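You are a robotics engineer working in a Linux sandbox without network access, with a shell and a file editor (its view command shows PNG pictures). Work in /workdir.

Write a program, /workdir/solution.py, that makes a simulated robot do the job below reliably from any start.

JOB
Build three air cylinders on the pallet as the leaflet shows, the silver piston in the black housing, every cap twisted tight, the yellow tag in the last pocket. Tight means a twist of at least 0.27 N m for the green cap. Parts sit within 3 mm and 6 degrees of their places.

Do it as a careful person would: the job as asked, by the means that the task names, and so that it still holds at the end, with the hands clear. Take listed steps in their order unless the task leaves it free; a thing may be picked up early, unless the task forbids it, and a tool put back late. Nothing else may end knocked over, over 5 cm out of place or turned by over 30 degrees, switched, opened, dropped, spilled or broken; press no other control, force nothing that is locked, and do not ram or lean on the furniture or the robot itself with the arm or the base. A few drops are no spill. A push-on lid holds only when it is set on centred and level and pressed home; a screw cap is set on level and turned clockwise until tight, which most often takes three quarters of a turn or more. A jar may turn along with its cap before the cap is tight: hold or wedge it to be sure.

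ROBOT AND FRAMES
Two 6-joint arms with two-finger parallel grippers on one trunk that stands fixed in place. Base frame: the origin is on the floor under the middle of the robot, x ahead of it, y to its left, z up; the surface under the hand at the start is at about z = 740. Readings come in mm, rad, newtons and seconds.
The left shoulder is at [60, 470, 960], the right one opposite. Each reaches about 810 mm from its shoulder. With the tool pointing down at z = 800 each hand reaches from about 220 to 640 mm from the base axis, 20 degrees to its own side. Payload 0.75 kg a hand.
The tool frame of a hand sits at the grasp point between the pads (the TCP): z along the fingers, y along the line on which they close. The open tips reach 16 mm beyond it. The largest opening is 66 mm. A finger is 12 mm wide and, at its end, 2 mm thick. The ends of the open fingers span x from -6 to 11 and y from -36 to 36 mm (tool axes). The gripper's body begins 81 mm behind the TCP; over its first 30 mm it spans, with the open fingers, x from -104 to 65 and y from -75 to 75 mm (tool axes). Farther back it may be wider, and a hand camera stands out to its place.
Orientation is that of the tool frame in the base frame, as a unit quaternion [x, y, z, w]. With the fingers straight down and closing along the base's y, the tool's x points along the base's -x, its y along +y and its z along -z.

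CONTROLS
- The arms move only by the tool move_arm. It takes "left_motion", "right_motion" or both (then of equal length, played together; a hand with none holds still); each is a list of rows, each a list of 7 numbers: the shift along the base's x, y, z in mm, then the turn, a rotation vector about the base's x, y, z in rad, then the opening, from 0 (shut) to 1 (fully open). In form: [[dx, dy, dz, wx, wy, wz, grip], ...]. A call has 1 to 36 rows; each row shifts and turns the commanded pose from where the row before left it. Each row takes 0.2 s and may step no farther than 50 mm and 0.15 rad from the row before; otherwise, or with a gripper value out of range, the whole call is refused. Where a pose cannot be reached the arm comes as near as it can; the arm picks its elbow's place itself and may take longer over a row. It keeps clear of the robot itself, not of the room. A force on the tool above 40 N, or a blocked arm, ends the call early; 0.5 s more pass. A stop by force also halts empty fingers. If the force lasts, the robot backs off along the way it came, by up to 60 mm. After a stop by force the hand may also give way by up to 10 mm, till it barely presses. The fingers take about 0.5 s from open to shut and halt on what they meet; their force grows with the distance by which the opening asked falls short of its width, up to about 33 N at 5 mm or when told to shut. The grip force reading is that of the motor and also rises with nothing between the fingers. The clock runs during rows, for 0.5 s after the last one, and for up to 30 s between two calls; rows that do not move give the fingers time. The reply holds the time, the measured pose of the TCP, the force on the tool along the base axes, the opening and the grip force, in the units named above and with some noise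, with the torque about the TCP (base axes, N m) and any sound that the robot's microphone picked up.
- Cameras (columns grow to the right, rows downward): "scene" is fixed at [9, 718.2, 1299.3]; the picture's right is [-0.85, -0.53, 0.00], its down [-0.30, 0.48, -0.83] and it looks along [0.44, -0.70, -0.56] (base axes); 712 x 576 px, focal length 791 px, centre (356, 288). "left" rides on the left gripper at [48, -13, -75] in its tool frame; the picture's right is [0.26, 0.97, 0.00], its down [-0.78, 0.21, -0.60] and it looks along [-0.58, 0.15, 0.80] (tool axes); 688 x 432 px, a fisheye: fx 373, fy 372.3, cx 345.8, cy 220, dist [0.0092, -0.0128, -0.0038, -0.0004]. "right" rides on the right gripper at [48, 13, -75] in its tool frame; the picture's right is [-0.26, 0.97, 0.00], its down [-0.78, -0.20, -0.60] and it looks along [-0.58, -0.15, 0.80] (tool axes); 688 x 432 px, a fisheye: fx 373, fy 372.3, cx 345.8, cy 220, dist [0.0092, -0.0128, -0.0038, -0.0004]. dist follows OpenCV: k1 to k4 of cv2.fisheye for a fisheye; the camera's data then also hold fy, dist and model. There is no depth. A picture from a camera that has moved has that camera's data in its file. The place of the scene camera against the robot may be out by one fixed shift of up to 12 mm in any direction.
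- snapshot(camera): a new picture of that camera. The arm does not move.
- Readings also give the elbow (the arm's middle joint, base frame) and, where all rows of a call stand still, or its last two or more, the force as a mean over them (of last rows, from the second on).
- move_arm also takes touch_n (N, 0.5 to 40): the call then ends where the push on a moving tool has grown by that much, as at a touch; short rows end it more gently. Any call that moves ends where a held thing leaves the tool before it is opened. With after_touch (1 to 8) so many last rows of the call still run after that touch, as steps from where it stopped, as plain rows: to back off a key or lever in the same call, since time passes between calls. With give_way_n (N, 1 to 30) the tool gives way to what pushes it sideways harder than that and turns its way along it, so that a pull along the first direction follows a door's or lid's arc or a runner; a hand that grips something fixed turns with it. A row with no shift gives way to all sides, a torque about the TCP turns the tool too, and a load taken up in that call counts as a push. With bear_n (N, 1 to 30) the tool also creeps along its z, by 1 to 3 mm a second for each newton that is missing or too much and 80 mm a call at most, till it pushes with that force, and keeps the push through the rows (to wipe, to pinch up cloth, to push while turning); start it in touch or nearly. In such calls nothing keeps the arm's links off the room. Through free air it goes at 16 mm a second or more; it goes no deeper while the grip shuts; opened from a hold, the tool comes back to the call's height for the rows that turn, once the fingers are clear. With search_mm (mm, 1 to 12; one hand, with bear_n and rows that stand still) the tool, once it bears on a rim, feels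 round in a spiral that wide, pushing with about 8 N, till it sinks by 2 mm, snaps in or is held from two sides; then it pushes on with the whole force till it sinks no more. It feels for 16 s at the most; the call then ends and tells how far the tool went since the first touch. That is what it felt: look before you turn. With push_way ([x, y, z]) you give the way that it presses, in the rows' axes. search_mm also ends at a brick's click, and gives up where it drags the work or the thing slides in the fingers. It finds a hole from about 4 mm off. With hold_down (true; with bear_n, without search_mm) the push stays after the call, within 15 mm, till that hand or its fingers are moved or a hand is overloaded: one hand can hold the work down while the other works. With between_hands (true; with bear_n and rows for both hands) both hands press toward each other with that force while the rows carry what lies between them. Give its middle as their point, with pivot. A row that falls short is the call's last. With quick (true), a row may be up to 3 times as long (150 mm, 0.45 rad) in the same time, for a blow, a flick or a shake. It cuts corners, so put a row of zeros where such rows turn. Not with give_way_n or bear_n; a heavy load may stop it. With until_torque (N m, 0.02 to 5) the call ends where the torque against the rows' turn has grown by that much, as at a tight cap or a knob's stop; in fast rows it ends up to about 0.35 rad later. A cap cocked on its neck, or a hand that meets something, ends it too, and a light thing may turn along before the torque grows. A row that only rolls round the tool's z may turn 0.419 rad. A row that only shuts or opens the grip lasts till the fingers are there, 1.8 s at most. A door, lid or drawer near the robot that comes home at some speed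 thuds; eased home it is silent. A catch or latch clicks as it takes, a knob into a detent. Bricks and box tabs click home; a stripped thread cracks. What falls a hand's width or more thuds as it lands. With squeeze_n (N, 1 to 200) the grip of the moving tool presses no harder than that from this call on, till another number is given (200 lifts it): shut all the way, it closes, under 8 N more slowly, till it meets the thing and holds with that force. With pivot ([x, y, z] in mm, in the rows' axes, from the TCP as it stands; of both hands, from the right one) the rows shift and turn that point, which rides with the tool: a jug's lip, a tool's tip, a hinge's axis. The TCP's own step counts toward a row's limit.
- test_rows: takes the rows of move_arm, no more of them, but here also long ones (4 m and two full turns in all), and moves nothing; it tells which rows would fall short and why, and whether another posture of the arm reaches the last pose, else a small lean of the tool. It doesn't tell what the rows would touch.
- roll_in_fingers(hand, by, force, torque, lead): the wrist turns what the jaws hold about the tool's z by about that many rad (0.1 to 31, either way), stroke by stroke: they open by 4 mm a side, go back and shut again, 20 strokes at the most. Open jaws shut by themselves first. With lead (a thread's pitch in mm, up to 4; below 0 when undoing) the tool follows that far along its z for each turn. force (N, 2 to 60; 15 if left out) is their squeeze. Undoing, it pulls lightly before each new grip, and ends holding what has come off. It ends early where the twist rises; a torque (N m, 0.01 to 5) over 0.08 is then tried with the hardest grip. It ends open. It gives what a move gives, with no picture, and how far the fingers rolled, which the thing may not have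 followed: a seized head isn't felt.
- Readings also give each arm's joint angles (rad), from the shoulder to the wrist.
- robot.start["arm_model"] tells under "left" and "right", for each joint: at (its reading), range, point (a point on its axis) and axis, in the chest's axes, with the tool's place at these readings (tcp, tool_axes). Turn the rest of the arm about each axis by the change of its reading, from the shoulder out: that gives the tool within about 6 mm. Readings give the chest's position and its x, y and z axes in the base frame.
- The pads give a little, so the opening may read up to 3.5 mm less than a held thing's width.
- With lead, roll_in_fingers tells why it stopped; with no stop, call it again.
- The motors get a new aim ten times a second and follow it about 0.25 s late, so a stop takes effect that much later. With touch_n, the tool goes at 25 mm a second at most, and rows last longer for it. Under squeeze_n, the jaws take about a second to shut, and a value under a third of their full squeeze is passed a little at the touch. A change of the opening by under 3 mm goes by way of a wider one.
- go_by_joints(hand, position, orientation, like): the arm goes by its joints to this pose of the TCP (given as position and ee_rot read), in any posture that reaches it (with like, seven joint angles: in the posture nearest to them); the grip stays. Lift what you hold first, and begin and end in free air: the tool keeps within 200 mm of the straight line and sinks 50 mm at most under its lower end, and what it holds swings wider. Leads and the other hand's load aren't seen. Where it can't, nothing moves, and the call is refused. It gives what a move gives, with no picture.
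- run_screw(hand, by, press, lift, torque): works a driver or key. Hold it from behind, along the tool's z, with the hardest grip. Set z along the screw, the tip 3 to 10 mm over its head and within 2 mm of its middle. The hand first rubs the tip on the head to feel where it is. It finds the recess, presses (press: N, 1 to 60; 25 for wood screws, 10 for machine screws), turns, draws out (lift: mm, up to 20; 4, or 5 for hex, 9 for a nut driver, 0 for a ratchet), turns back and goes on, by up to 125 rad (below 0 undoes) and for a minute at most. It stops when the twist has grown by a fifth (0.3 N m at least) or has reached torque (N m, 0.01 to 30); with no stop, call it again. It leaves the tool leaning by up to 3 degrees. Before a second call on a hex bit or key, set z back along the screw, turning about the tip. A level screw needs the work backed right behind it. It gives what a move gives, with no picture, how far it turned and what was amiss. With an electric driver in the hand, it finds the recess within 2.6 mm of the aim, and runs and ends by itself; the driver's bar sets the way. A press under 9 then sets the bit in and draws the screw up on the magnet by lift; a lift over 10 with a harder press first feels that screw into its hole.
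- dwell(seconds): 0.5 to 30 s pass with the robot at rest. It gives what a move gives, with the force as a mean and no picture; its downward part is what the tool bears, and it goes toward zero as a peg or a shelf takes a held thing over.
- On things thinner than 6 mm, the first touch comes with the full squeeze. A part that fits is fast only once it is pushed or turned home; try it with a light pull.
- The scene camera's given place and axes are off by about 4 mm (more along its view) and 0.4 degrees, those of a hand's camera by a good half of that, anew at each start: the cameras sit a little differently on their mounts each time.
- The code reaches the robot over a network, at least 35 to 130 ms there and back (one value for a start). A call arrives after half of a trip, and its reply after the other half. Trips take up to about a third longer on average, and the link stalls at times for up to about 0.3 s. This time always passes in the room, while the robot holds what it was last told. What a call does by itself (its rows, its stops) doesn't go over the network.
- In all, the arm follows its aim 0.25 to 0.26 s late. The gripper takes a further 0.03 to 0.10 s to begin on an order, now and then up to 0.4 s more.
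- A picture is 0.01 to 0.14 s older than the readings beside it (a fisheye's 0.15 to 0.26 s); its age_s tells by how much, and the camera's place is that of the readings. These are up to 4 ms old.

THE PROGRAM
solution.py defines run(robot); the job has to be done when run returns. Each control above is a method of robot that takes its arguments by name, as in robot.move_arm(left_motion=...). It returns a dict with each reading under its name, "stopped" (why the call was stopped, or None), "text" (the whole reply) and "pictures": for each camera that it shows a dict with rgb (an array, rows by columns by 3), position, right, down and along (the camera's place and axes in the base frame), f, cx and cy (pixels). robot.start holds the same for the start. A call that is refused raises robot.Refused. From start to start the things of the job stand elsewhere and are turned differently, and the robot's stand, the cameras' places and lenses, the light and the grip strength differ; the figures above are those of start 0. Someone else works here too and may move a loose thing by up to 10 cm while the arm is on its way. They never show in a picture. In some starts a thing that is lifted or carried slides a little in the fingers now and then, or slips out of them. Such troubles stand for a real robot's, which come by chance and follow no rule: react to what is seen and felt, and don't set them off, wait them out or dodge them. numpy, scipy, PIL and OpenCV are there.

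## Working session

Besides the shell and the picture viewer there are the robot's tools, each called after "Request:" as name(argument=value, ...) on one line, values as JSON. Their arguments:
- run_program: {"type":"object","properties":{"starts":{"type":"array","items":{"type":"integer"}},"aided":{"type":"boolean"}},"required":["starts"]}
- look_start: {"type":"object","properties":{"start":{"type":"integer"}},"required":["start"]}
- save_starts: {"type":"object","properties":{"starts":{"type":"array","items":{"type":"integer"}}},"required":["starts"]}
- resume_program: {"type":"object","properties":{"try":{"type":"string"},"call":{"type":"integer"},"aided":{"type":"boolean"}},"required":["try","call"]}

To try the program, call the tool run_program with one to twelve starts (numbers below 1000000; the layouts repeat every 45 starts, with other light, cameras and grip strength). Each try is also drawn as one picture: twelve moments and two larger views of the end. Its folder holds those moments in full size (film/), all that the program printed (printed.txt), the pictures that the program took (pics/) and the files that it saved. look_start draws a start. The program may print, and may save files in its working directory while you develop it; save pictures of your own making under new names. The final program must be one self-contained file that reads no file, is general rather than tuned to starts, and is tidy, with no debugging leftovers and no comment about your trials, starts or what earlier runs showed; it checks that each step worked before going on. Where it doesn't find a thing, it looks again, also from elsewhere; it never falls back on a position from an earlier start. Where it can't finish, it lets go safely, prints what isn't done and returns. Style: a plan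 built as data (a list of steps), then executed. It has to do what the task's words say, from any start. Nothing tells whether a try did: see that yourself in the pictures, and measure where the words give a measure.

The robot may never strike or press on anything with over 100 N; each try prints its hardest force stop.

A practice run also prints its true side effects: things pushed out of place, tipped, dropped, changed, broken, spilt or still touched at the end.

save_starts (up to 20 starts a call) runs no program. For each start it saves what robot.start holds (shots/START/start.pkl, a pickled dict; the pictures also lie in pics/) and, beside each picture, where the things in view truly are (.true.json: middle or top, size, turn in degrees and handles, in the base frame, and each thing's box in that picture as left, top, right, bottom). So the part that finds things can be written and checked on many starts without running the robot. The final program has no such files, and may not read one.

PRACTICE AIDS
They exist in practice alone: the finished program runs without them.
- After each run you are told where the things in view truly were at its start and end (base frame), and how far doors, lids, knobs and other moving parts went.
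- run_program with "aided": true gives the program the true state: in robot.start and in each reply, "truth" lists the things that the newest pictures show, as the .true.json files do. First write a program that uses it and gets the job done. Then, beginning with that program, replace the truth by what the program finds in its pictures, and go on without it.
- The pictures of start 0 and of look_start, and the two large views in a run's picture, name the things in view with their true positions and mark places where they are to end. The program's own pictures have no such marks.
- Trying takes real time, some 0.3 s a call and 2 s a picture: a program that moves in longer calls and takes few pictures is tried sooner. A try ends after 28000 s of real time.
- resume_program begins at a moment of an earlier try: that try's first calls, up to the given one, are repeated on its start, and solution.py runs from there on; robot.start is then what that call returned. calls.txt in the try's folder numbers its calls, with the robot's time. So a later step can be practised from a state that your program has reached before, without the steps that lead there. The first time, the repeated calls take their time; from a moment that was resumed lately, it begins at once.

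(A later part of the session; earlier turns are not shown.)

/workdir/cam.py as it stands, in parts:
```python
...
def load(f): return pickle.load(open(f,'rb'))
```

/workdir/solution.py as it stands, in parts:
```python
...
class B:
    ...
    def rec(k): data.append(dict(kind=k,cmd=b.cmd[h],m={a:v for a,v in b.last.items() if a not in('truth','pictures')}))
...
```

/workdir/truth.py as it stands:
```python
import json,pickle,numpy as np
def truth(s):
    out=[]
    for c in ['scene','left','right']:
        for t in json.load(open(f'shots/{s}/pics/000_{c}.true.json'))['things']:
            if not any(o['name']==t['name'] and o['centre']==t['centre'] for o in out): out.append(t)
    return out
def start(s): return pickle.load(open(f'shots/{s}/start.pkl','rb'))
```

View /workdir/v/a.png

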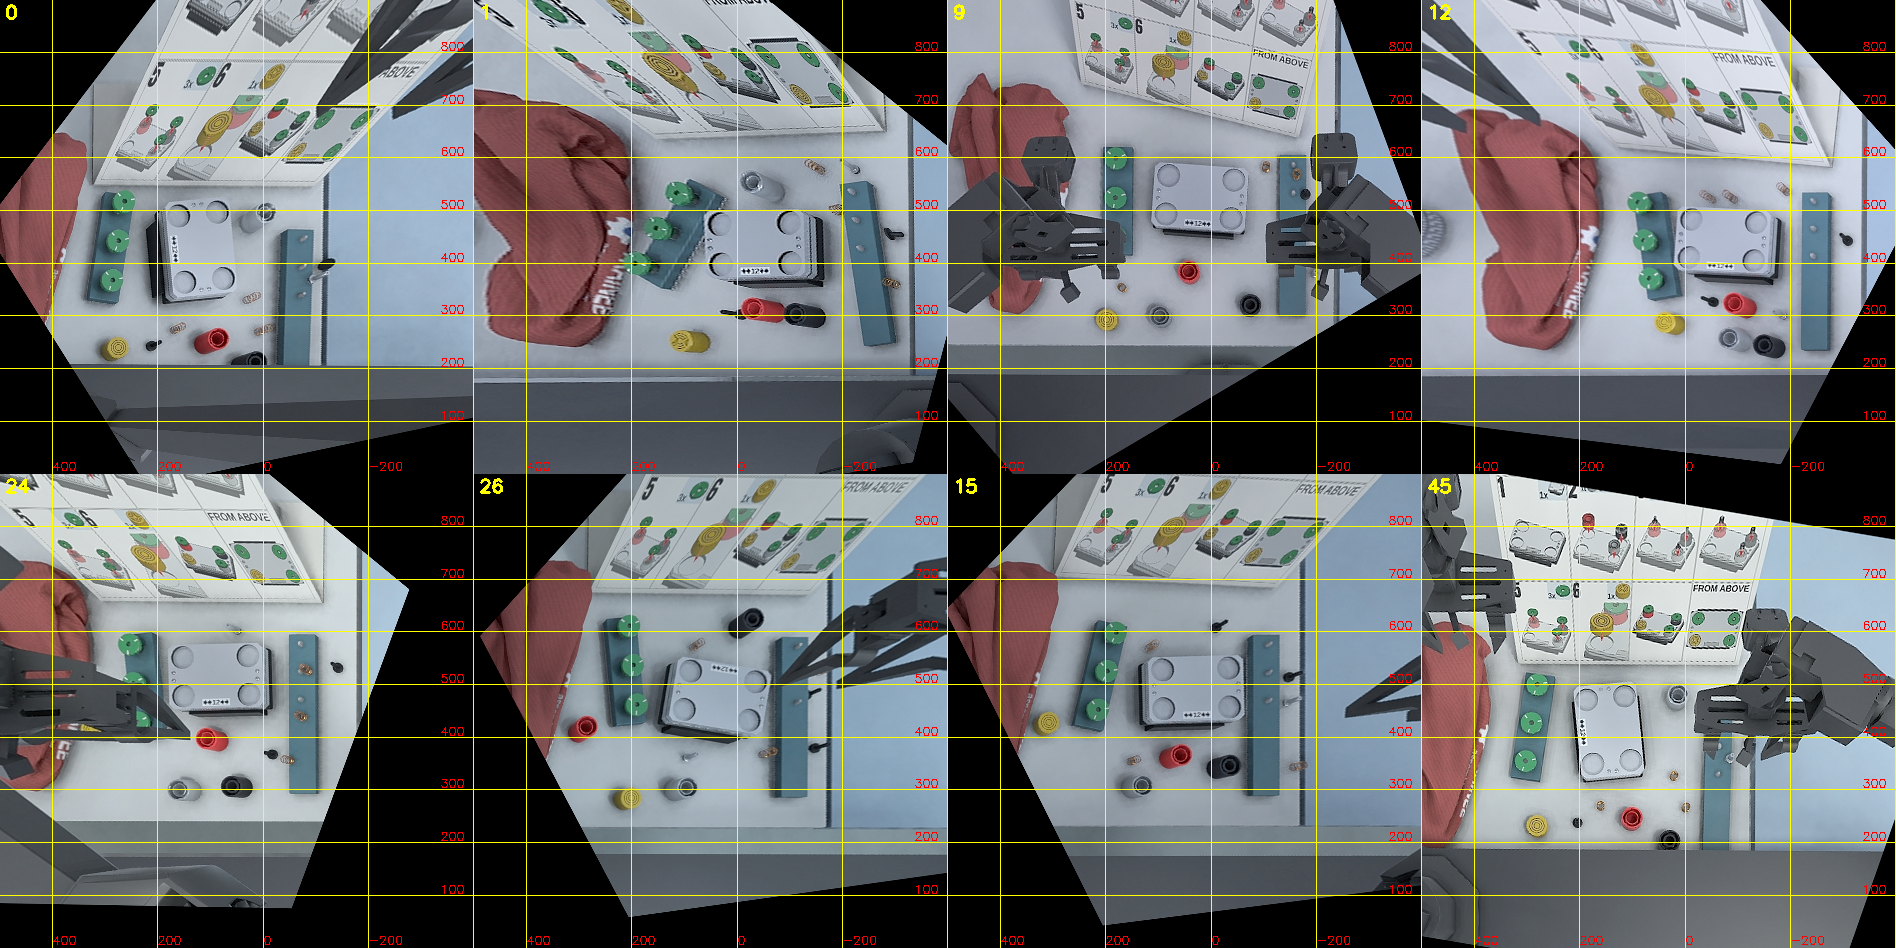

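```bash
mkdir -p /workdir/src; cd /workdir/src; cat > a_geometry.py <<'E'
"""Builds three air cylinders and sets the data tag on the pallet, in the leaflet's order.

Lengths are in mm and angles in rad. A pose is a 4 x 4 matrix in the base frame.
"""
import itertools
from dataclasses import dataclass, field

import cv2
import numpy as np
from scipy.spatial.transform import Rotation

# ---------------------------------------------------------------------------- geometry

DEG = np.pi / 180
UP = np.array([0.0, 0.0, 1.0])


def turn(vector):
    return Rotation.from_rotvec(np.array(vector, float)).as_matrix()


def turn_of(matrix):
    return Rotation.from_matrix(matrix).as_rotvec()


def rot_y(angle):
    c, s = np.cos(angle), np.sin(angle)
    return np.array([[c, 0, s], [0, 1, 0], [-s, 0, c]])


def rot_z(angle):
    c, s = np.cos(angle), np.sin(angle)
    return np.array([[c, -s, 0], [s, c, 0], [0, 0, 1]])


def pose(position, axes=np.eye(3)):
    result = np.eye(4)
    result[:3, :3], result[:3, 3] = axes, position
    return result


def inverse(frame):
    return pose(-frame[:3, :3].T @ frame[:3, 3], frame[:3, :3].T)


def carry(frame, points):
    return np.asarray(points, float) @ frame[:3, :3].T + frame[:3, 3]


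def nudged(frame, twist):
    """The frame shifted by twist[:3] and turned about its own origin by twist[3:]."""
    return pose(frame[:3, 3] + twist[:3], turn(twist[3:]) @ frame[:3, :3])


def shifted(frame, shift):
    return pose(frame[:3, 3] + shift, frame[:3, :3])


def spun(frame, centre, angle):
    """The frame turned about the vertical through centre."""
    return pose(centre + rot_z(angle) @ (frame[:3, 3] - centre), rot_z(angle) @ frame[:3, :3])


def twist_between(start, end):
    return np.r_[end[:3, 3] - start[:3, 3], turn_of(end[:3, :3] @ start[:3, :3].T)]


def norm(vectors):
    return np.linalg.norm(vectors, axis=-1)


def unit(vectors):
    return vectors / np.maximum(norm(vectors), 1e-9)[..., None]


def wrap(angle, period=2 * np.pi):
    return (angle + period / 2) % period - period / 2


def tilt_of(frame):
    return np.arccos(np.clip(frame[2, 2], -1, 1))


def yaw_of(frame):
    return np.arctan2(frame[1, 0], frame[0, 0])


def tool_axes(heading, lean):
    """Fingers down and closing level, their tips leaning forward along the heading."""
    return rot_z(heading) @ rot_y(-lean) @ np.diag([-1.0, 1.0, -1.0])


def heading_and_lean(tool):
    heading = np.arctan2(-tool[0, 1], tool[1, 1])
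    return heading, np.arctan2(tool[:3, 2] @ rot_z(heading)[:, 0], -tool[2, 2])


class Setback(Exception):
    """A step did not work out and may be tried again."""


E
cat > b_view.py <<'E'
# ---------------------------------------------------------------------------- pictures

class View:
    """A picture with the pose of its camera, and the pixels that the fingers leave free."""

    def __init__(self, picture):
        self.rgb = np.asarray(picture["rgb"])
        axes = np.array([picture["right"], picture["down"], picture["along"]], float).T
        self.camera = pose(picture["position"], Rotation.from_matrix(axes).as_matrix())
        self.focal = np.array([picture["f"], picture.get("fy", picture["f"])])
        self.centre = np.array([picture["cx"], picture["cy"]])
        self.dist = picture.get("dist")
        self.free = np.ones(self.rgb.shape[:2], bool)
        smooth = cv2.GaussianBlur(self.rgb.astype(np.float32), (0, 0), 0.7)
        self.colour = smooth / np.percentile(smooth.mean(2), 75)

    @property
    def eye(self):
        return self.camera[:3, 3]

    def bend(self, angle):
        return 1 + angle ** 2 * np.polyval(self.dist[::-1], angle ** 2)

    def project(self, points):
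        local = (np.asarray(points, float) - self.eye) @ self.camera[:3, :3]
        if self.dist is None:
            return local[..., :2] / local[..., 2:] * self.focal + self.centre
        radius = norm(local[..., :2]) + 1e-9
        angle = np.minimum(np.arctan2(radius, local[..., 2]), 1.3)
        return local[..., :2] * (angle * self.bend(angle) / radius)[..., None] * self.focal + self.centre

    def rays(self, pixels):
        flat = (np.asarray(pixels, float) - self.centre) / self.focal
        depth = np.ones(flat.shape[:-1])
        if self.dist is not None:
            angle = radius = norm(flat) + 1e-9
            for _ in range(6):
                angle = radius / self.bend(angle)
            depth = radius / np.tan(angle)
        return unit(np.concatenate([flat, depth[..., None]], -1)) @ self.camera[:3, :3].T

    def on_level(self, pixels, height):
        rays = self.rays(pixels)
        return self.eye + rays * ((height - self.eye[2]) / np.minimum(rays[..., 2], -1e-3))[..., None]

    def shows(self, pixels, border=4):
        rows, columns = self.free.shape
        u, v = np.clip(pixels[..., 0], 0, columns - 1), np.clip(pixels[..., 1], 0, rows - 1)
        inside = (u >= border) & (u < columns - border) & (v >= border) & (v < rows - border)
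        return inside & self.free[v.astype(int), u.astype(int)]

    def hide(self, corners, margin=0):
        """Marks the pixels behind the convex body with these corners as hidden."""
        share = np.linspace(0, 1, 7)[:, None, None, None]
        points = (corners[:, None] * share + corners[None] * (1 - share)).reshape(-1, 3)
        hull = cv2.convexHull(np.round(self.project(points)).astype(np.int32))
        hidden = np.zeros(self.free.shape, np.uint8)
        cv2.fillConvexPoly(hidden, hull, 1)
        cv2.polylines(hidden, [hull], True, 1, 2 * margin + 1)
        self.free = self.free & (hidden == 0)

    def pixels_per_mm(self, point):
        return self.focal[0] / norm(point - self.eye)

    def channel(self, name):
        red, green, blue = cv2.split(self.colour)
        if name == "light":
            return np.log((red + green + blue) / 3 + 0.12)
        if name == "red":
            return np.log(red + 0.12)
        if name == "green":
            return 2.5 * (green - (red + blue) / 2)
        return 2.5 * (red - blue) / (red + blue + 0.25)


def sample(image, pixels):
    """The image's values at these pixels, interpolated."""
    flat = pixels.reshape(-1, 2).astype(np.float32)
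    grid = np.pad(flat, ((0, -len(flat) % 1000), (0, 0))).reshape(-1, 1000, 2)
    values = cv2.remap(image, grid, None, cv2.INTER_LINEAR, borderMode=cv2.BORDER_REPLICATE)
    return values.reshape(-1, *image.shape[2:])[:len(flat)].reshape(pixels.shape[:-1] + image.shape[2:])


# An outline is an array of edge points, each with its place, its direction along the edge
# and the direction in which the picture gets brighter across it.

def circle(radius, height, brighter, centre=(0, 0), count=48):
    """A level circle that is brighter outside (+1) or inside (-1)."""
    angle = np.linspace(0, 2 * np.pi, count, endpoint=False)
    outward = np.stack([np.cos(angle), np.sin(angle), 0 * angle], 1)
    return np.stack([radius * outward + [*centre, height], np.cross(UP, outward), brighter * outward], 1)


def line(start, end, brighter, count):
    start, end = np.array(start, float), np.array(end, float)
    places = start + np.linspace(0.1, 0.9, count)[:, None] * (end - start)
    return np.stack([places, np.tile(unit(end - start), (count, 1)), np.tile(brighter, (count, 1))], 1)


def projected_outline(view, outline, frame):
    """Places, pixels and pixel normals of the outline's points that the view shows."""
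    places = carry(frame, outline[:, 0])
    pixels = view.project(places)
    along = view.project(places + 0.1 * outline[:, 1] @ frame[:3, :3].T) - pixels
    across = view.project(places + 0.1 * outline[:, 2] @ frame[:3, :3].T) - pixels
    normals = unit(along[:, ::-1] * [1, -1])
    normals *= np.sign(np.sum(normals * across, 1))[:, None]
    shown = view.shows(pixels)
    return places[shown], pixels[shown], normals[shown]


def nearest_edges(image, pixels, normals, reach, signed):
    """Offset along each normal, and strength, of the best edge within reach pixels."""
    steps = np.arange(-np.ceil(reach) - 1, np.ceil(reach) + 1.1, 0.5)
    lanes = pixels[:, None] + normals[:, None] * steps[:, None]
    aside = normals[:, None, ::-1] * [1, -1]
    profile = sum(sample(image, lanes + k * aside) for k in (-1, 0, 1)) / 3
    slope, steps = profile[:, 2:] - profile[:, :-2], steps[1:-1]
    slope = slope if signed else abs(slope)
    before, at, after = slope[:, :-2], slope[:, 1:-1], slope[:, 2:]
    peaks = np.where((at >= before) & (at >= after), at, 0)
    best = np.argmax(np.sqrt(np.maximum(peaks, 0)) * (1 - 0.4 * (steps[1:-1] / reach) ** 2), 1)
    before, at, after, strength = (a[np.arange(len(best)), best] for a in (before, at, after, peaks))
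    return steps[1:-1][best] + 0.25 * (before - after) / np.minimum(before - 2 * at + after, -1e-6), strength


@dataclass
class Fit:
    frame: np.ndarray
    covariance: np.ndarray
    matched: int = 0
    shown: int = 0

    @property
    def share(self):
        return self.matched / max(self.shown, 1)


def spread(*deviations):
    return np.diag(np.square(deviations, dtype=float))


def fit_outline(views, outline_at, expected, covariance, reaches, channel="light",
                start=None, signed=True, faint=0.015, noise=0.8):
    """The pose near the expected one at which the outline lies on the edges of the views.

    outline_at gives the outline as it is seen from a point of the thing's own frame.
    """
    images = [view.channel(channel) for view in views]
    fit = Fit(expected if start is None else start, covariance)
    prior = np.linalg.inv(covariance)
    for reach in reaches:
        slopes, misses, shown = [np.zeros((0, 6))], [np.zeros(0)], 0
        for view, image in zip(views, images):
            outline = outline_at(carry(inverse(fit.frame), view.eye))
            places, pixels, normals = projected_outline(view, outline, fit.frame)
            if len(places):
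                offset, strength = nearest_edges(image, pixels, normals, reach, signed)
                slope = np.stack([np.sum((view.project(places + 0.01 * axis) - pixels) * normals, 1)
                                  for axis in np.eye(3)], 1) / 0.01
                slopes.append(np.c_[slope, np.cross(places - fit.frame[:3, 3], slope)][strength > faint])
                misses.append(offset[strength > faint])
                shown += len(places)
        slopes, misses = np.concatenate(slopes), np.concatenate(misses)
        step, so_far = np.zeros(6), twist_between(expected, fit.frame)
        for width in np.array([3, 2, 1.4, 1, 1]) * max(0.5, reach / 6):
            weights = 1 / (1 + ((misses - slopes @ step) / width) ** 2) ** 2 / (noise * max(1, reach / 3)) ** 2
            information = (slopes.T * weights) @ slopes + prior
            step = np.linalg.solve(information, (slopes.T * weights) @ misses - prior @ so_far)
        matched = int(np.sum(abs(misses - slopes @ step) < 0.8))
        fit = Fit(nudged(fit.frame, step), np.linalg.inv(information), matched, shown)
    return fit


def slide_outline(view, outline_at, expected, reach, channel="light", signed=True, cap=0.08):
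    """The level shift of the pose, up to reach mm, at which the outline meets most edges."""
    outline = outline_at(carry(inverse(expected), view.eye))
    places, _, normals = projected_outline(view, outline, expected)
    if not len(places):
        return expected
    step = max(1.2 / view.pixels_per_mm(expected[:3, 3]), reach / 20)
    ticks = np.arange(-reach, reach + step / 2, step)
    shifts = np.array([(x, y, 0) for x in ticks for y in ticks])
    pixels = view.project(places + shifts[:, None])
    image = cv2.GaussianBlur(view.channel(channel), (0, 0), 0.6 * step * view.pixels_per_mm(expected[:3, 3]))
    slope = sample(image, pixels + 0.7 * normals) - sample(image, pixels - 0.7 * normals)
    slope = slope if signed else abs(slope)
    return shifted(expected, shifts[np.argmax(np.sum(np.tanh(slope / cap) * view.shows(pixels), 1))])


E
cat > c_arm.py <<'E'
# ---------------------------------------------------------------------------- the arms

UPPER_ARM, FOREARM, HAND, ELBOW_OFFSET = 305.85, 300.0, 199.8, 0.196
JOINT_LOW = np.array([-3.0, -1.75, 0.42, -2.9, 0.2, -2.95])
JOINT_HIGH = np.array([3.0, 1.21, 3.0, 2.9, 2.15, 2.95])
JOINT_PLAY = np.array([2.0, 16.0, 8.0, 4.0, 4.0, 3.5]) / 1000
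MAX_OPENING = 66.0
TIP = np.array([3.0, 0.0, 16.0])

# One finger, from its pad outward: the corners of its body and the lines of its silhouette.
FINGER_BODY = np.array([[8.6, 0, 16.6], [8.6, 2.3, 16.6], [-1.4, -0.3, 16.6], [-1.4, 2.3, 16.6],
                        [17, 0, -25], [16, 18, -20], [-16, 0, -25], [-16, 18, -20]])
FINGER_ROOT = np.array([[15, 0, -24], [16, 18, -22], [-16, 0, -22], [-16, 18, -22], [22, 3, -38], [23, 30, -36],
                        [-24, 0, -58], [-24, 30, -58], [25, 0, -58], [25, 30, -58]])
FINGER_LINES = [([5.22, -0.24, 16.55], [-1.18, -0.26, 16.55], [0, -1, 1], 8),
                ([-1.18, -0.26, 16.55], [-15.9, 3.78, -24.45], [-0.3, -1, 0], 20),
                ([8.44, 2.22, 16.55], [15.83, 17.14, -19.45], [1, 0.5, 1], 20)]


def on_both_fingers(points, opening):
    return [(np.asarray(points) + [0, opening / 2, 0]) * [1, side, 1] for side in (1, -1)]


def finger_outline(opening):
    outline = np.concatenate([line(*edge) for edge in FINGER_LINES])
    outline[:, 0, 1] += opening / 2
    return np.concatenate([outline, outline * [1, -1, 1]])


class Arm:
    """One arm: its kinematics, its readings and moves that allow for the friction in its joints."""

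    def __init__(self, robot, name):
        self.robot, self.name = robot, name
        self.side = 1 if name == "left" else -1
        self.shoulder = np.add(robot.start["chest position"], robot.start["arm_model"][name]["point"][1])
        self.errors = np.zeros(12)
        self.mount = np.eye(4)
        self.take_reading(robot.start)
        self.command = self.read
        self.grip = min(1.0, self.opening / MAX_OPENING)

    def take_reading(self, reply):
        self.read = pose(reply[self.name + "_position"], Rotation.from_quat(reply[self.name + "_ee_rot"]).as_matrix())
        self.joints = np.delete(reply[self.name + "_joint angles"], 2)
        self.opening = reply[self.name + "_grip_width"]
        self.force = np.array(reply[self.name + "_force"])
        self.moment = np.array(reply[self.name + "_moment"])

    def forward(self, joints):
        base = rot_z(-self.side * joints[0])
        forearm = base @ rot_y(joints[1] + joints[2])
        wrist = self.shoulder + UPPER_ARM * base @ rot_y(joints[1] + ELBOW_OFFSET)[:, 2] + FOREARM * forearm[:, 2]
        axes = forearm @ rot_z(-self.side * joints[3]) @ rot_y(joints[4]) @ rot_z(-self.side * joints[5])
        return pose(wrist + HAND * axes[:, 2], axes)

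    def backward(self, tool):
        """The joints, elbow up, that bring the tool nearest to this pose."""
        wrist = tool[:3, 3] - HAND * tool[:3, 2] - self.shoulder
        bend = np.arccos(np.clip((wrist @ wrist - UPPER_ARM ** 2 - FOREARM ** 2) / (2 * UPPER_ARM * FOREARM), -1, 1))
        swing = np.arctan2(wrist[1], wrist[0])
        raised = np.arctan2(norm(wrist[:2]), wrist[2]) - np.arctan2(FOREARM * np.sin(bend),
                                                                    UPPER_ARM + FOREARM * np.cos(bend))
        rest = (rot_z(swing) @ rot_y(raised + bend)).T @ tool[:3, :3]
        return np.array([-self.side * swing, raised - ELBOW_OFFSET, bend + ELBOW_OFFSET,
                         -self.side * np.arctan2(rest[1, 2], rest[0, 2]), np.arccos(np.clip(rest[2, 2], -1, 1)),
                         -self.side * np.arctan2(rest[2, 1], -rest[2, 0])])

    def correction(self, joints, errors=None):
        """What turns a read pose into the true one, given the errors of the joints and of the shoulder's seat."""
        errors = self.errors if errors is None else errors
        seat = nudged(pose(self.shoulder), errors[6:]) @ pose(-self.shoulder)
        return seat @ self.forward(joints + errors[:6]) @ inverse(self.forward(joints))

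    @property
    def tool(self):
        return self.correction(self.joints) @ self.read

    def as_read(self, tool):
        read = tool
        for _ in range(3):
            read = inverse(self.correction(self.backward(read))) @ tool
        return read

    def reaches(self, tool):
        joints = self.backward(inverse(self.correction(self.backward(tool))) @ tool)
        return bool(np.all(joints > JOINT_LOW) and np.all(joints < JOINT_HIGH))

    def bearing(self, point):
        return np.arctan2(point[1] - self.shoulder[1], point[0] - self.shoulder[0])

    def send(self, commands, rest=0, **options):
        """Moves the commanded pose through these poses, one row each. Returns why it stopped, if it did."""
        rows = []
        for command in list(commands) + [None] * rest:
            step = np.zeros(6) if command is None else twist_between(self.command, command)
            rows.append([*map(float, step), float(self.grip)])
            self.command = self.command if command is None else command
        for first in range(0, len(rows), 36):
            reply = self.robot.move_arm(**{self.name + "_motion": rows[first:first + 36]}, **options)
            self.take_reading(reply)
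            if reply["stopped"]:
                self.command = self.read
                return reply["stopped"]
        return None

    def leg(self, start, end, step, swing=0.14):
        """Poses from start to end, at most step mm and swing rad apart, along a straight line."""
        twist = twist_between(start, end)
        count = int(max(1, np.ceil(norm(twist[:3]) / step), np.ceil(norm(twist[3:]) / swing)))
        return [nudged(start, twist * k / count) for k in range(1, count + 1)]

    def move(self, *tools, step=40.0, rest=0):
        """Goes through free air by these true poses, leading each joint by its play."""
        joints, commands = self.backward(self.read), [self.command]
        for tool in tools:
            lead = np.clip(self.backward(commands[-1]) - joints, -JOINT_PLAY, JOINT_PLAY)
            wanted = self.backward(self.as_read(tool))
            share = np.clip((wanted - joints) / (0.25 * JOINT_PLAY), -1, 1)
            lead = lead * (1 - abs(share)) + JOINT_PLAY * share
            commands += self.leg(commands[-1], self.forward(wanted + lead), step)
            joints = wanted
        stopped = self.send(commands[1:], rest)
        joints = self.backward(self.read)
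        self.command = self.forward(joints + np.clip(self.backward(self.command) - joints, -JOINT_PLAY, JOINT_PLAY))
        if stopped:
            raise Setback(f"the {self.name} arm was stopped: {stopped}")

    def push(self, *shifts, step=3.0, rest=0):
        """Shifts the command itself, so that the soft arm presses on what it touches."""
        commands = [self.command]
        for shift in shifts:
            commands += self.leg(commands[-1], shifted(commands[-1], shift), step)
        return self.send(commands[1:], rest)

    def set_opening(self, opening, **options):
        self.grip = float(np.clip(opening / MAX_OPENING, 0, 1))
        return self.send([], rest=1, **options)

    def look(self):
        """A picture by the hand's camera, placed by the calibrated arm, with the fingers hidden."""
        view = View(self.robot.snapshot(camera=self.name)["pictures"][self.name])
        view.camera = self.correction(self.joints) @ view.camera @ self.mount
        return view

    def hide_fingers(self, view, margin=4):
        for body in on_both_fingers(FINGER_BODY, self.opening) + on_both_fingers(FINGER_ROOT, self.opening):
            view.hide(carry(self.tool, body), margin)


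E
cd /workdir; cat > an9.py <<'E'
import pickle,numpy as np
from scipy.spatial.transform import Rotation as Rot
np.set_printoptions(precision=2,suppress=True,linewidth=220)
for h in('left','right'):
  X=[]
  for d in pickle.load(open('runs/005_start11/data.pkl','rb')):
    if d['h']==h and 'pic' in d:
        p=np.array(d['m'][h+'_position']); R=Rot.from_quat(d['m'][h+'_ee_rot']).as_matrix(); c=d['pic']; C=np.array([c['right'],c['down'],c['along']]).T
        X.append(np.r_[R.T@(c['position']-p),np.degrees(Rot.from_matrix(R.T@C).as_rotvec())])
  X=np.array(X); print(X.mean(0),X.std(0),abs(X-X.mean(0)).max(0))
from truth import *
for s in range(5):
    d=start(s); h='left'; p=np.array(d[h+'_position']); R=Rot.from_quat(d[h+'_ee_rot']).as_matrix(); c=d['pictures'][h]; C=np.array([c['right'],c['down'],c['along']]).T
    print(np.r_[R.T@(c['position']-p),np.degrees(Rot.from_matrix(R.T@C).as_rotvec())])
E
python3 an9.py
```

```text
[ 47.5  -12.4  -74.31 -31.23 -24.01  72.35] [0.23 0.23 0.16 0.06 0.05 0.05] [0.58 0.54 0.41 0.14 0.15 0.14]
[ 48.17  13.08 -74.38 -25.64 -33.37 100.68] [0.28 0.19 0.19 0.06 0.06 0.04] [0.64 0.41 0.47 0.14 0.14 0.09]
[ 48.1  -12.74 -74.6  -31.21 -23.87  72.5 ]
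[ 47.87 -12.29 -74.33 -31.19 -23.82  72.48]
[ 47.69 -12.25 -74.4  -31.17 -23.92  72.57]
[ 48.14 -12.7  -74.28 -31.14 -24.08  72.34]
[ 48.29 -12.6  -74.08 -31.14 -23.96  72.54]
```

```bash
cd /workdir; df -h . | tail -1; python3 - <<'E'
import re
s=open('src/c_arm.py').read()
s=s.replace("""        self.mount = np.eye(4)
        self.take_reading(robot.start)
""","""        self.take_reading(robot.start)
        self.mount = inverse(self.read) @ View(robot.start["pictures"][name]).camera
""")
s=s.replace("view.camera = self.correction(self.joints) @ view.camera @ self.mount","view.camera = self.tool @ self.mount")
s=s.rstrip()+'''

    def find_fingers(self, views):
        """Works out how the camera truly sits on the hand from the open fingers in its pictures."""
        view = views[-1]
        kept = view.camera, view.colour, view.free
        view.camera, view.free = self.mount, np.ones_like(view.free)
        view.colour = np.max([other.colour for other in views], axis=0)
        fit = fit_outline([view], lambda eye: finger_outline(self.opening), np.eye(4),
                          spread(3, 3, 3, 0.003, 0.003, 0.003), (30, 20, 12, 7, 4, 3), faint=0.12)
        view.camera, view.colour, view.free = kept
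        if fit.share > 0.6:
            self.mount = inverse(fit.frame) @ self.mount
        return fit.share > 0.6


'''
open('src/c_arm.py','w').write(s)
E
cat > src/d_pallet.py <<'E'
# ---------------------------------------------------------------------------- the pallet

TABLE, PALLET_TOP, POCKET_DEPTH = 740.0, 775.0, 2.5
POCKET_RADIUS, POCKET_X, POCKET_Y = 20.68, 59.42, 35.03
LABEL_Y, LABEL_HALF = -47.95, (25.1, 6.6)

# The leaflet's pockets, as seen from the pallet's label.
POCKETS = {"back left": (-POCKET_X, POCKET_Y), "back right": (POCKET_X, POCKET_Y),
           "front right": (POCKET_X, -POCKET_Y), "front left": (-POCKET_X, -POCKET_Y)}


def pallet_outline(pockets):
    x, y = LABEL_HALF
    edges = [circle(POCKET_RADIUS, 0, 1, POCKETS[name], 40) for name in pockets]
    for side in (1, -1):
        edges.append(line([-x, LABEL_Y + side * y, 0.7], [x, LABEL_Y + side * y, 0.7], [0, -side, 0], 14))
        edges.append(line([side * x, LABEL_Y - y, 0.7], [side * x, LABEL_Y + y, 0.7], [-side, 0, 0], 5))
    return np.concatenate(edges)


class Calibration:
    """A Kalman filter that learns both arms' errors and the pallet's pose from views of the pallet.

    An arm has lasting errors in its joints and seat, and passing ones that change with its posture.
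    """

    LASTING = np.r_[np.array([1.0, 0.6, 0.6, 2.5, 1.0, 4.0]) * DEG, 2.0, 2.0, 3.0, [0.3 * DEG] * 3]
    PASSING = np.array([0.05, 0.06, 0.09, 0.15, 0.15, 0.15]) * DEG
    ONE_VIEW = spread(0.15, 0.15, 0.15, 0.001, 0.001, 0.001)

    def __init__(self, arms):
        self.arms = arms
        self.slots = {arm.name: 3 + 18 * k + np.arange(18) for k, arm in enumerate(arms)}
        self.joints = {arm.name: arm.joints for arm in arms}
        self.state = np.zeros(39)
        self.covariance = spread(1, 1, 1, *self.LASTING, *self.PASSING, *self.LASTING, *self.PASSING)

    @property
    def pallet(self):
        return pose([*self.state[:2], PALLET_TOP], rot_z(self.state[2]))

    def set_pallet(self, frame, shift, swing):
        self.state[:3] = frame[0, 3], frame[1, 3], yaw_of(frame)
        self.covariance[:3], self.covariance[:, :3] = 0, 0
        self.loosen_pallet(shift, swing)

    def loosen_pallet(self, shift, swing):
        self.covariance[:3, :3] += spread(shift, shift, swing)

    def errors(self, arm, state):
        own = state[self.slots[arm.name]]
        return np.r_[own[:6] + own[12:], own[6:12]]

    def follow(self, arm):
        """Lets the passing errors fade by how far the joints have gone since the last view."""
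        slots = self.slots[arm.name][12:]
        kept = np.ones(39)
        kept[slots] = np.exp(-abs(arm.joints - self.joints[arm.name]) / 0.6)
        self.joints[arm.name] = arm.joints
        self.state *= kept
        self.covariance *= np.outer(kept, kept)
        self.covariance[slots, slots] += self.PASSING ** 2 * (1 - kept[slots] ** 2)
        arm.errors = self.errors(arm, self.state)

    def seen_pallet(self, arm, state):
        """Where the pallet would show in the present view if this state were the true one."""
        truly = arm.correction(arm.joints, self.errors(arm, state))
        return arm.correction(arm.joints) @ inverse(truly) @ pose([*state[:2], PALLET_TOP], rot_z(state[2]))

    def learn(self, arm, view, outline, start=None, least=30):
        """Fits the pallet in the view and takes the result in. Returns the fit, or None if it is poor."""
        expected = self.pallet
        slopes = np.stack([twist_between(expected, self.seen_pallet(arm, self.state + 1e-5 * axis)) / 1e-5
                           for axis in np.eye(39)], 1)
        lever = np.eye(6)
        lever[:3, 3:] = np.cross(np.eye(3), expected[:3, 3] - arm.tool[:3, 3]).T
        doubt = slopes @ self.covariance @ slopes.T + lever @ self.ONE_VIEW @ lever.T
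        blur = np.sqrt(np.trace(doubt[:3, :3])) * view.pixels_per_mm(expected[:3, 3])
        reaches = [reach for reach in (14, 9, 6) if reach < 4 * blur] + [4, 3, 2.5]
        fit = fit_outline([view], lambda eye: outline, expected, doubt, reaches, start=start)
        if fit.matched < least or fit.share < 0.5:
            return None
        weight = np.linalg.inv(doubt)
        gain = self.covariance @ slopes.T @ weight
        state = self.state
        for _ in range(3):
            state = self.state + gain @ (twist_between(self.seen_pallet(arm, state), fit.frame)
                                         + slopes @ (state - self.state))
        self.state = state
        self.covariance -= gain @ (doubt - fit.covariance) @ gain.T
        for each in self.arms:
            each.errors = self.errors(each, self.state)
        view.camera = arm.tool @ arm.mount
        return fit


E
cat > dev.py <<'E'
"""development harness: records calls, can fast-forward through a recorded try"""
import pickle, glob, os, sys, time, numpy as np, cv2
np.set_printoptions(precision=2,suppress=True,linewidth=200)
_log=None
def log(*a):
    global _log
    if _log is None: _log=open('log.txt','w')
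    print(*a,file=_log,flush=True)
def pack(r):
    r=dict(r); r.pop('text',None) if not r.get('stopped') else None
    if r.get('pictures'): r['pictures']={k:{**p,'rgb':cv2.imencode('.png',np.asarray(p['rgb']))[1]} for k,p in r['pictures'].items()}
    return r
def unpack(r):
    r=dict(r); r.setdefault('text','')
    if r.get('pictures'): r['pictures']={k:{**p,'rgb':cv2.imdecode(p['rgb'],1)} for k,p in r['pictures'].items()}
    return r
def records(run):
    out=[]; f=open(f'/workdir/runs/{run}/rec.pkl','rb')
    while True:
        try: out.append(pickle.load(f))
        except Exception: return out
class End(BaseException): pass
class Rec:
    class Refused(Exception): pass
    def __init__(s,robot,replay=None,save=True):
        s.robot=robot; s.n=0; s.f=open('rec.pkl','wb') if save else None; s.old=[]
        if robot is not None: s.Refused=robot.Refused
        if replay: s.old=records(replay[0])[:replay[1]+1]; s.start=unpack(s.old[0][2])
        else: s.start=robot.start
        s.last=s.start; s.truth=s.start.get('truth'); s.put('start',{},s.start)
    def put(s,n,k,r):
        if s.f: pickle.dump((n,k,pack(r)),s.f); s.f.flush()
    def __getattr__(s,name):
        def call(**k):
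            s.n+=1
            if s.n<len(s.old):
                if s.old[s.n][0]!=name: log('REPLAY MISMATCH',s.n,name,s.old[s.n][0]); raise End()
                r=unpack(s.old[s.n][2]); k=s.old[s.n][1]
            elif s.robot is None: raise End()
            else: r=getattr(s.robot,name)(**k)
            s.put(name,k,r); s.truth=r.get('truth',s.truth)
            if 'time' in r: s.last=r
            return r
        return call
E
cat > build.sh <<'E'
#!/bin/bash
# usage: build.sh extra.py  -> solution.py = src + extra
cd /workdir; cat src/*.py $1 > solution.py; cat src/*.py > lib.py
E
chmod +x build.sh
cat > exp.py <<'E'
import sys; sys.path.insert(0,'/workdir')
import dev; from dev import log
REPLAY=None
def housing_outline(bore): return np.concatenate([circle(19.8,0,0*1+1),circle(12,0,-1),circle(bore,0,1)])
def run(robot):
    robot=dev.Rec(robot,REPLAY); L,R=Arm(robot,'left'),Arm(robot,'right'); cal=Calibration([L,R])
    T={}
    for t in robot.start['truth']: T.setdefault(t['name'],[]).append(t)
    pal=T['assembly pallet'][0]; cal.set_pallet(pose(pal['centre'],rot_z(pal['yaw']*DEG)),1,0.01)
    free=list(POCKETS)
    def at(arm,p,lean,dh=0):
        return pose(np.array(p,float)-tool_axes(arm.bearing(p)+dh*DEG,lean*DEG)@TIP,tool_axes(arm.bearing(p)+dh*DEG,lean*DEG))
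    def look(arm,learn=True):
        cal.follow(arm); v=arm.look(); arm.hide_fingers(v)
        if learn:
            f=cal.learn(arm,v,pallet_outline(free)); log(robot.n,'look',arm.name,f and (f.matched,f.shown),cal.state[:3],arm.errors[:6]/DEG,arm.errors[6:9])
        return v
    def state(arm,what=''): log(robot.n,what,arm.name,'tip',carry(arm.tool,TIP),'hl',np.array(heading_and_lean(arm.tool))/DEG,'w',arm.opening,robot.last[arm.name+'_finger_force'],'F',arm.force,'M',arm.moment,robot.last['stopped'])
    def goto(arm,t,n=3,tol=0.4,step=40):
        for i in range(n):
            arm.move(t,step=step); e=twist_between(t,arm.tool)
            if norm(e[:2])<tol and abs(e[2])<2*tol: break
        log(robot.n,'goto',i+1,e[:3],e[3:]/DEG)
    def truth(*names):
        for t in robot.truth:
            if any(n in t['name'] for n in names): log('   truth',t['name'],t['centre'],t.get('yaw'),t.get('tilt'))
    for a in(L,R): a.move(at(a,[280,330*a.side,980],0),rest=1)
    c=cal.pallet[:3,3]
    for a in(R,L):
        vs=[a.look()]; a.move(at(a,c+[-40,30*a.side,130],10),rest=1); vs.append(a.look()); log(a.find_fingers(vs),a.mount[:3,3])
        look(a)
        for d,l,dh in(([-60,10*a.side,80],15,35*a.side),([-20,50*a.side,70],5,-30*a.side)):
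            a.move(at(a,c+d,l,dh),rest=1); look(a)
        if a is R: a.move(at(a,[380,-160,900],20))
    def pick(arm,p,lean,opening,dh=0,**k):
        t=at(arm,p,lean,dh); arm.move(shifted(arm.tool,[0,0,max(0,880-arm.tool[2,3])])); arm.grip=opening/66
        arm.move(shifted(t,[0,0,100]),shifted(t,[0,0,35]),rest=1); look(arm)
        t=at(arm,p,lean,dh); goto(arm,shifted(t,[0,0,12]),1); goto(arm,t,3); look(arm,False); state(arm,'before')
        arm.set_opening(0,**k); state(arm,'shut'); look(arm,False)
        arm.move(shifted(t,[0,0,15]),step=8); arm.move(shifted(t,[0,0,70]),rest=1); state(arm,'lifted'); look(arm,False)
    def place(arm,p,lean,opening,dh=0,press=4,hover=10):
        t=at(arm,p,lean,dh); arm.move(shifted(t,[0,0,50]),shifted(t,[0,0,hover+10]),rest=1); look(arm,False)
        goto(arm,shifted(t,[0,0,hover]),2,step=5); look(arm,False); look(R,False)
        goto(arm,shifted(t,[0,0,hover-4]),3,0.3,step=2)
        for i in range((hover-4+press)//2): arm.push([0,0,-2],step=1); state(arm,'press')
        look(arm,False); look(R,False)
        if opening:
            arm.set_opening(opening); state(arm,'open'); arm.move(shifted(arm.tool,[0,0,35]),step=10,rest=1); look(arm,False); look(R,False)
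    pk=carry(cal.pallet,[*POCKETS['back left'],0]); log('pocket',pk)
    pick(L,[*T['red housing'][0]['centre'][:2],753],10,60); truth('red')
    R.move(at(R,pk+[-12,-62,25],55,10),rest=1)
    place(L,pk+[0,0,13-POCKET_DEPTH],10,55); truth('red','pallet'); free.remove('back left')
    pick(L,[*T['green cap'][0]['centre'][:2],766],10,60); truth('cap')
    place(L,pk+[0,0,25-POCKET_DEPTH],10,0,press=6,hover=14); truth('red','pallet','cap')
    for i in range(14):
        L.send([spun(L.command,pk,-4*DEG*k) for k in(1,2)]); state(L,'twist'); 
        if i%2: look(L,False); truth('red','cap')
    look(R,False); L.set_opening(55); L.move(shifted(L.tool,[0,0,35]),step=10,rest=1); look(L,False); truth('red','cap','pallet')
E
./build.sh exp.py
```

```text
/dev/vda        252G  2.0G   80G   3% /
```

Request:
run_program(starts=[11], aided=true)

```text
start 11: the program ran to its end; ended at 96 s after 110 calls; force stops 0; side effects: none; picture: runs/007_start11/film.png
truly, at the start (base frame, mm): assembly pallet middle [430.0, 10.0, 757.0], turned -90.0 degrees; red housing middle [329.0, -8.0, 752.0], turned 13.0 degrees; black piston middle [387.0, -200.0, 750.0], turned 124.0 degrees; bronze spring middle [541.0, 112.0, 748.0], turned 105.0 degrees; black housing middle [229.0, -65.0, 752.0], turned -88.0 degrees; silver piston middle [456.0, -130.0, 764.0], turned 48.0 degrees; bronze spring middle [562.0, -35.0, 748.0], turned 103.0 degrees; silver housing middle [265.0, 58.0, 752.0], turned -74.0 degrees; black piston middle [525.0, -48.0, 750.0], turned -96.0 degrees; bronze spring middle [306.0, 112.0, 748.0], turned 174.0 degrees; yellow data tag middle [253.0, 171.0, 749.0], turned -92.0 degrees; green cap middle [329.0, 176.0, 765.0], turned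 -86.0 degrees; green cap middle [401.0, 181.0, 765.0], turned -86.0 degrees; green cap middle [473.0, 187.0, 765.0], turned -86.0 degrees; cap holder middle [401.0, 181.0, 752.0], turned -86.0 degrees; red t-shirt middle [483.0, 368.0, 764.0]
truly, at the end (base frame, mm): assembly pallet middle [430.0, 10.0, 757.0], turned -90.0 degrees; red housing middle [465.0, 69.0, 783.0], turned -65.0 degrees; bronze spring middle [541.0, 112.0, 748.0], turned 105.0 degrees; black housing middle [229.0, -65.0, 752.0], turned -88.0 degrees; silver piston middle [456.0, -130.0, 764.0], turned 48.0 degrees; bronze spring middle [562.0, -35.0, 748.0], turned 103.0 degrees; silver housing middle [265.0, 58.0, 752.0], turned -74.0 degrees; black piston middle [525.0, -48.0, 750.0], turned -96.0 degrees; bronze spring middle [306.0, 112.0, 748.0], turned 174.0 degrees; yellow data tag middle [253.0, 171.0, 749.0], turned -92.0 degrees; green cap middle [459.0, 68.0, 800.0], turned 168.0 degrees; green cap middle [401.0, 181.0, 765.0], turned -86.0 degrees; green cap middle [473.0, 187.0, 765.0], turned -86.0 degrees; piston holder middle [406.0, -139.0, 750.0], turned -92.0 degrees; cap holder middle [401.0, 181.0, 752.0], turned -86.0 degrees; leaflet middle [740.0, 48.0, 873.0], turned -95.0 degrees
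```

```bash
cd /workdir; cat $(ls -d runs/* | tail -1)/log.txt
```

```text
True [ 48.15  13.75 -72.95]
6 look right (175, 175) [430.07  10.32  -1.57] [-0.95 -0.3   0.16  2.67  0.41 -3.7 ] [-0.26 -1.29  0.43]
8 look right (167, 167) [430.09  10.3   -1.57] [-0.98 -0.27  0.16  2.7   0.47 -3.88] [-0.37 -1.18  0.39]
10 look right (193, 198) [430.08  10.33  -1.57] [-0.99 -0.25  0.17  2.69  0.26 -3.64] [-0.33 -1.33  0.99]
True [ 48.72  -8.55 -73.85]
15 look left (174, 174) [430.05  10.33  -1.57] [-0.24 -0.06  0.07  0.17  0.76 -0.24] [0.12 0.04 0.97]
17 look left (165, 165) [430.06  10.36  -1.57] [-0.29 -0.02  0.24  0.2   0.6  -0.65] [ 0.14 -0.15  2.32]
19 look left (152, 192) [429.9   10.34  -1.57] [-0.26 -0.02  0.23  0.23  0.39 -0.2 ] [0.58 0.17 3.03]
pocket [464.93  69.76 775.  ]
22 look left (130, 142) [429.86  10.36  -1.57] [-0.26  0.03  0.35  0.31  0.35 -0.22] [0.7  0.15 3.08]
23 goto 1 [-0.27  4.78 -3.02] [ 0.63  0.11 -0.08]
26 goto 3 [ 0.8  -1.07 -0.76] [-0.3  -0.14 -0.1 ]
27 before left tip [329.83  -9.15 752.25] hl [-60.72  10.33] w 60.2 0.1 F [ 5.1 -8.8 -4.7] M [ 0.02 -0.03 -0.03] None
28 shut left tip [329.02  -8.   751.45] hl [-60.87  10.18] w 38.4 32.7 F [ 4.6 -7.8  0.5] M [-0.08 -0.04  0.03] None
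31 lifted left tip [329.92 -10.1  826.4 ] hl [-60.26  10.33] w 38.4 33.4 F [ 0.6 -1.1 -6.4] M [-0.23 -0.04  0.01] None
   truth red housing [330.0, -10.0, 828.0] 13.0 0
37 goto 2 [-0.49  0.1  -0.87] [ 0.29  0.   -0.26]
42 goto 3 [-0.39  0.2   0.45] [0.09 0.24 0.37]
43 press left tip [464.57  69.89 792.14] hl [-44.29   9.76] w 38.6 32.2 F [ 1.2 -0.8 -1.7] M [0.06 0.2  0.  ] None
44 press left tip [465.13  69.14 792.23] hl [-44.34  10.03] w 38.6 33.0 F [ 0.2 -1.3 -0.3] M [0.12 0.25 0.02] None
45 press left tip [465.89  68.49 792.62] hl [-44.45  10.28] w 38.6 32.6 F [ 0.5 -0.5  0.1] M [0.13 0.17 0.04] None
46 press left tip [466.44  68.04 792.71] hl [-44.45  10.53] w 38.6 32.4 F [ 1.9 -2.   1. ] M [0.11 0.18 0.02] None
47 press left tip [467.09  67.29 792.6 ] hl [-44.45  10.79] w 38.6 32.9 F [ 0.1 -1.5  0.1] M [0.11 0.2  0.  ] None
50 open left tip [467.86  67.87 792.5 ] hl [-44.31  10.77] w 55.5 0.1 F [-2.8  3.1  0.7] M [-0.16 -0.02  0.03] None
   truth assembly pallet [430.0, 10.0, 757.0] -90.0 0
   truth red housing [464.0, 70.0, 783.0] 29.0 0
56 look left (72, 102) [429.83  10.34  -1.57] [-0.26  0.02  0.37  0.36  0.36 -0.16] [0.78 0.25 3.35]
57 goto 1 [-1.09  1.02  0.59] [ 0.07 -0.02 -0.3 ]
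60 goto 3 [-1.36  2.01 -0.64] [0.09 0.1  0.17]
61 before left tip [327.61 178.03 765.36] hl [-47.37   9.87] w 60.7 0.0 F [ 5.9 -5.9 -5. ] M [0.05 0.13 0.04] None
62 shut left tip [327.54 179.   765.67] hl [-47.46   9.77] w 39.0 33.3 F [ 3.  -4.   0.2] M [-0.23 -0.12  0.05] None
65 lifted left tip [329.41 175.93 838.25] hl [-47.44  10.17] w 39.0 33.1 F [-0.9 -0.5 -6.3] M [-0.09 -0.19 -0.02] None
   truth green cap [332.0, 174.0, 839.0] -86.0 2
   truth green cap [401.0, 181.0, 765.0] -86.0 0
   truth green cap [473.0, 187.0, 765.0] -86.0 0
   truth cap holder [401.0, 181.0, 752.0] -86.0 0
70 goto 2 [-0.17 -0.85 -2.52] [ 0.07  0.37 -0.19]
75 goto 3 [-2.59  1.58 -2.1 ] [0.16 0.33 0.03]
76 press left tip [462.06  70.89 805.49] hl [-44.63   9.65] w 39.0 33.2 F [-3.7  3.9  2.3] M [0.08 0.22 0.03] None
77 press left tip [462.28  70.65 805.49] hl [-44.64   9.8 ] w 39.0 33.0 F [-4.5  5.1  2.4] M [0.12 0.19 0.05] None
78 press left tip [463.05  69.73 804.58] hl [-44.63  10.01] w 39.0 32.1 F [-2.9  2.7  2.8] M [0.14 0.2  0.04] None
79 press left tip [463.58  68.95 804.36] hl [-44.64  10.31] w 39.0 32.7 F [ 1.2 -0.7  2.8] M [0.13 0.25 0.04] None
80 press left tip [463.56  69.36 800.68] hl [-44.63  10.01] w 39.0 32.8 F [-2.6  2.5  2.5] M [0.14 0.23 0.02] None
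81 press left tip [463.88  69.12 799.97] hl [-44.63  10.16] w 39.0 33.0 F [-3.2  4.3  4.2] M [0.1  0.22 0.  ] None
82 press left tip [464.21  68.62 799.77] hl [-44.74  10.26] w 39.0 33.5 F [-5.8  6.3  6.3] M [ 0.09  0.24 -0.04] None
83 press left tip [464.88  67.67 799.86] hl [-44.78  10.52] w 39.0 32.7 F [-0.9  2.6  5.8] M [0.07 0.23 0.  ] None
   truth assembly pallet [430.0, 10.0, 757.0] -90.0 0
   truth red housing [465.0, 69.0, 784.0] 29.0 0
   truth green cap [466.0, 66.0, 800.0] -83.0 2
   truth green cap [401.0, 181.0, 765.0] -86.0 0
   truth green cap [473.0, 187.0, 765.0] -86.0 0
   truth cap holder [401.0, 181.0, 752.0] -86.0 0
86 twist left tip [464.9   67.25 799.8 ] hl [-52.66  10.83] w 39.0 33.3 F [ 0.3 -0.7  6.6] M [0.23 0.05 0.  ] None
87 twist left tip [464.33  67.18 799.73] hl [-60.54  11.06] w 39.0 32.6 F [-3.   3.5  5. ] M [ 0.07 -0.06 -0.03] None
   truth red housing [465.0, 69.0, 783.0] 23.0 0
   truth green cap [465.0, 65.0, 800.0] -99.0 2
   truth green cap [401.0, 181.0, 765.0] -86.0 0
   truth green cap [473.0, 187.0, 765.0] -86.0 0
   truth cap holder [401.0, 181.0, 752.0] -86.0 0
89 twist left tip [463.4   67.99 799.4 ] hl [-68.43  10.69] w 39.0 32.5 F [-5.6  5.4  4.7] M [ 0.   -0.15  0.04] None
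90 twist left tip [463.32  68.81 799.38] hl [-76.36  10.74] w 39.0 33.0 F [-2.2  2.   6.4] M [ 0.2   0.03 -0.03] None
   truth red housing [465.0, 70.0, 783.0] 9.0 0
   truth green cap [464.0, 67.0, 800.0] -114.0 1
   truth green cap [401.0, 181.0, 765.0] -86.0 0
   truth green cap [473.0, 187.0, 765.0] -86.0 0
   truth cap holder [401.0, 181.0, 752.0] -86.0 0
92 twist left tip [463.    69.95 799.36] hl [-84.49  10.76] w 39.0 32.9 F [-8.6  8.5  5.8] M [-0.02 -0.27  0.04] None
93 twist left tip [463.45  70.41 799.32] hl [-92.21  11.19] w 39.0 33.0 F [-9.4  7.3  5.8] M [-0.04 -0.3   0.  ] None
   truth red housing [465.0, 70.0, 783.0] -4.0 0
   truth green cap [464.0, 68.0, 800.0] -130.0 2
   truth green cap [401.0, 181.0, 765.0] -86.0 0
   truth green cap [473.0, 187.0, 765.0] -86.0 0
   truth cap holder [401.0, 181.0, 752.0] -86.0 0
95 twist left tip [463.02  70.73 799.42] hl [-100.42   11.07] w 39.0 33.1 F [-9.5  7.9  6.1] M [-0.07 -0.28  0.09] None
96 twist left tip [463.24  70.82 799.38] hl [-108.3    11.44] w 39.0 32.7 F [-8.3  7.3  5.7] M [-0.04 -0.3   0.07] None
   truth red housing [465.0, 70.0, 784.0] -20.0 0
   truth green cap [464.0, 69.0, 800.0] -146.0 2
   truth green cap [401.0, 181.0, 765.0] -86.0 0
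   truth green cap [473.0, 187.0, 765.0] -86.0 0
   truth cap holder [401.0, 181.0, 752.0] -86.0 0
98 twist left tip [462.66  71.1  799.36] hl [-116.38   11.6 ] w 39.0 33.0 F [-10.6   8.6   5.6] M [-0.17 -0.26  0.13] None
99 twist left tip [462.96  71.32 799.43] hl [-124.5    11.64] w 39.0 32.3 F [-10.3   8.7   7. ] M [-0.18 -0.26  0.08] None
   truth red housing [465.0, 70.0, 784.0] -36.0 1
   truth green cap [463.0, 69.0, 800.0] -163.0 2
   truth green cap [401.0, 181.0, 765.0] -86.0 0
   truth green cap [473.0, 187.0, 765.0] -86.0 0
   truth cap holder [401.0, 181.0, 752.0] -86.0 0
101 twist left tip [462.46  71.37 799.48] hl [-132.54   11.95] w 39.0 33.4 F [-10.8   8.6   3.8] M [-0.23 -0.16  0.12] None
102 twist left tip [463.41  71.63 799.45] hl [-140.76   12.14] w 39.0 32.5 F [-11.6   9.2   5.6] M [-0.18 -0.2   0.08] None
   truth red housing [465.0, 70.0, 784.0] -51.0 0
   truth green cap [463.0, 70.0, 800.0] -179.0 3
   truth green cap [401.0, 181.0, 765.0] -86.0 0
   truth green cap [473.0, 187.0, 765.0] -86.0 0
   truth cap holder [401.0, 181.0, 752.0] -86.0 0
104 twist left tip [463.44  71.87 799.29] hl [-148.46   12.35] w 39.0 33.0 F [-12.1  10.8   5.2] M [-0.25 -0.13  0.07] None
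105 twist left tip [463.9   71.93 799.34] hl [-156.78   12.36] w 39.0 33.2 F [-13.   10.2   4.1] M [-0.29 -0.12  0.09] None
   truth red housing [466.0, 70.0, 784.0] -66.0 0
   truth green cap [463.0, 70.0, 800.0] 165.0 3
   truth green cap [401.0, 181.0, 765.0] -86.0 0
   truth green cap [473.0, 187.0, 765.0] -86.0 0
   truth cap holder [401.0, 181.0, 752.0] -86.0 0
   truth assembly pallet [430.0, 10.0, 757.0] -90.0 0
   truth red housing [465.0, 69.0, 783.0] -65.0 0
   truth green cap [459.0, 68.0, 800.0] 168.0 9
   truth green cap [401.0, 181.0, 765.0] -86.0 0
   truth green cap [473.0, 187.0, 765.0] -86.0 0
   truth cap holder [401.0, 181.0, 752.0] -86.0 0
```

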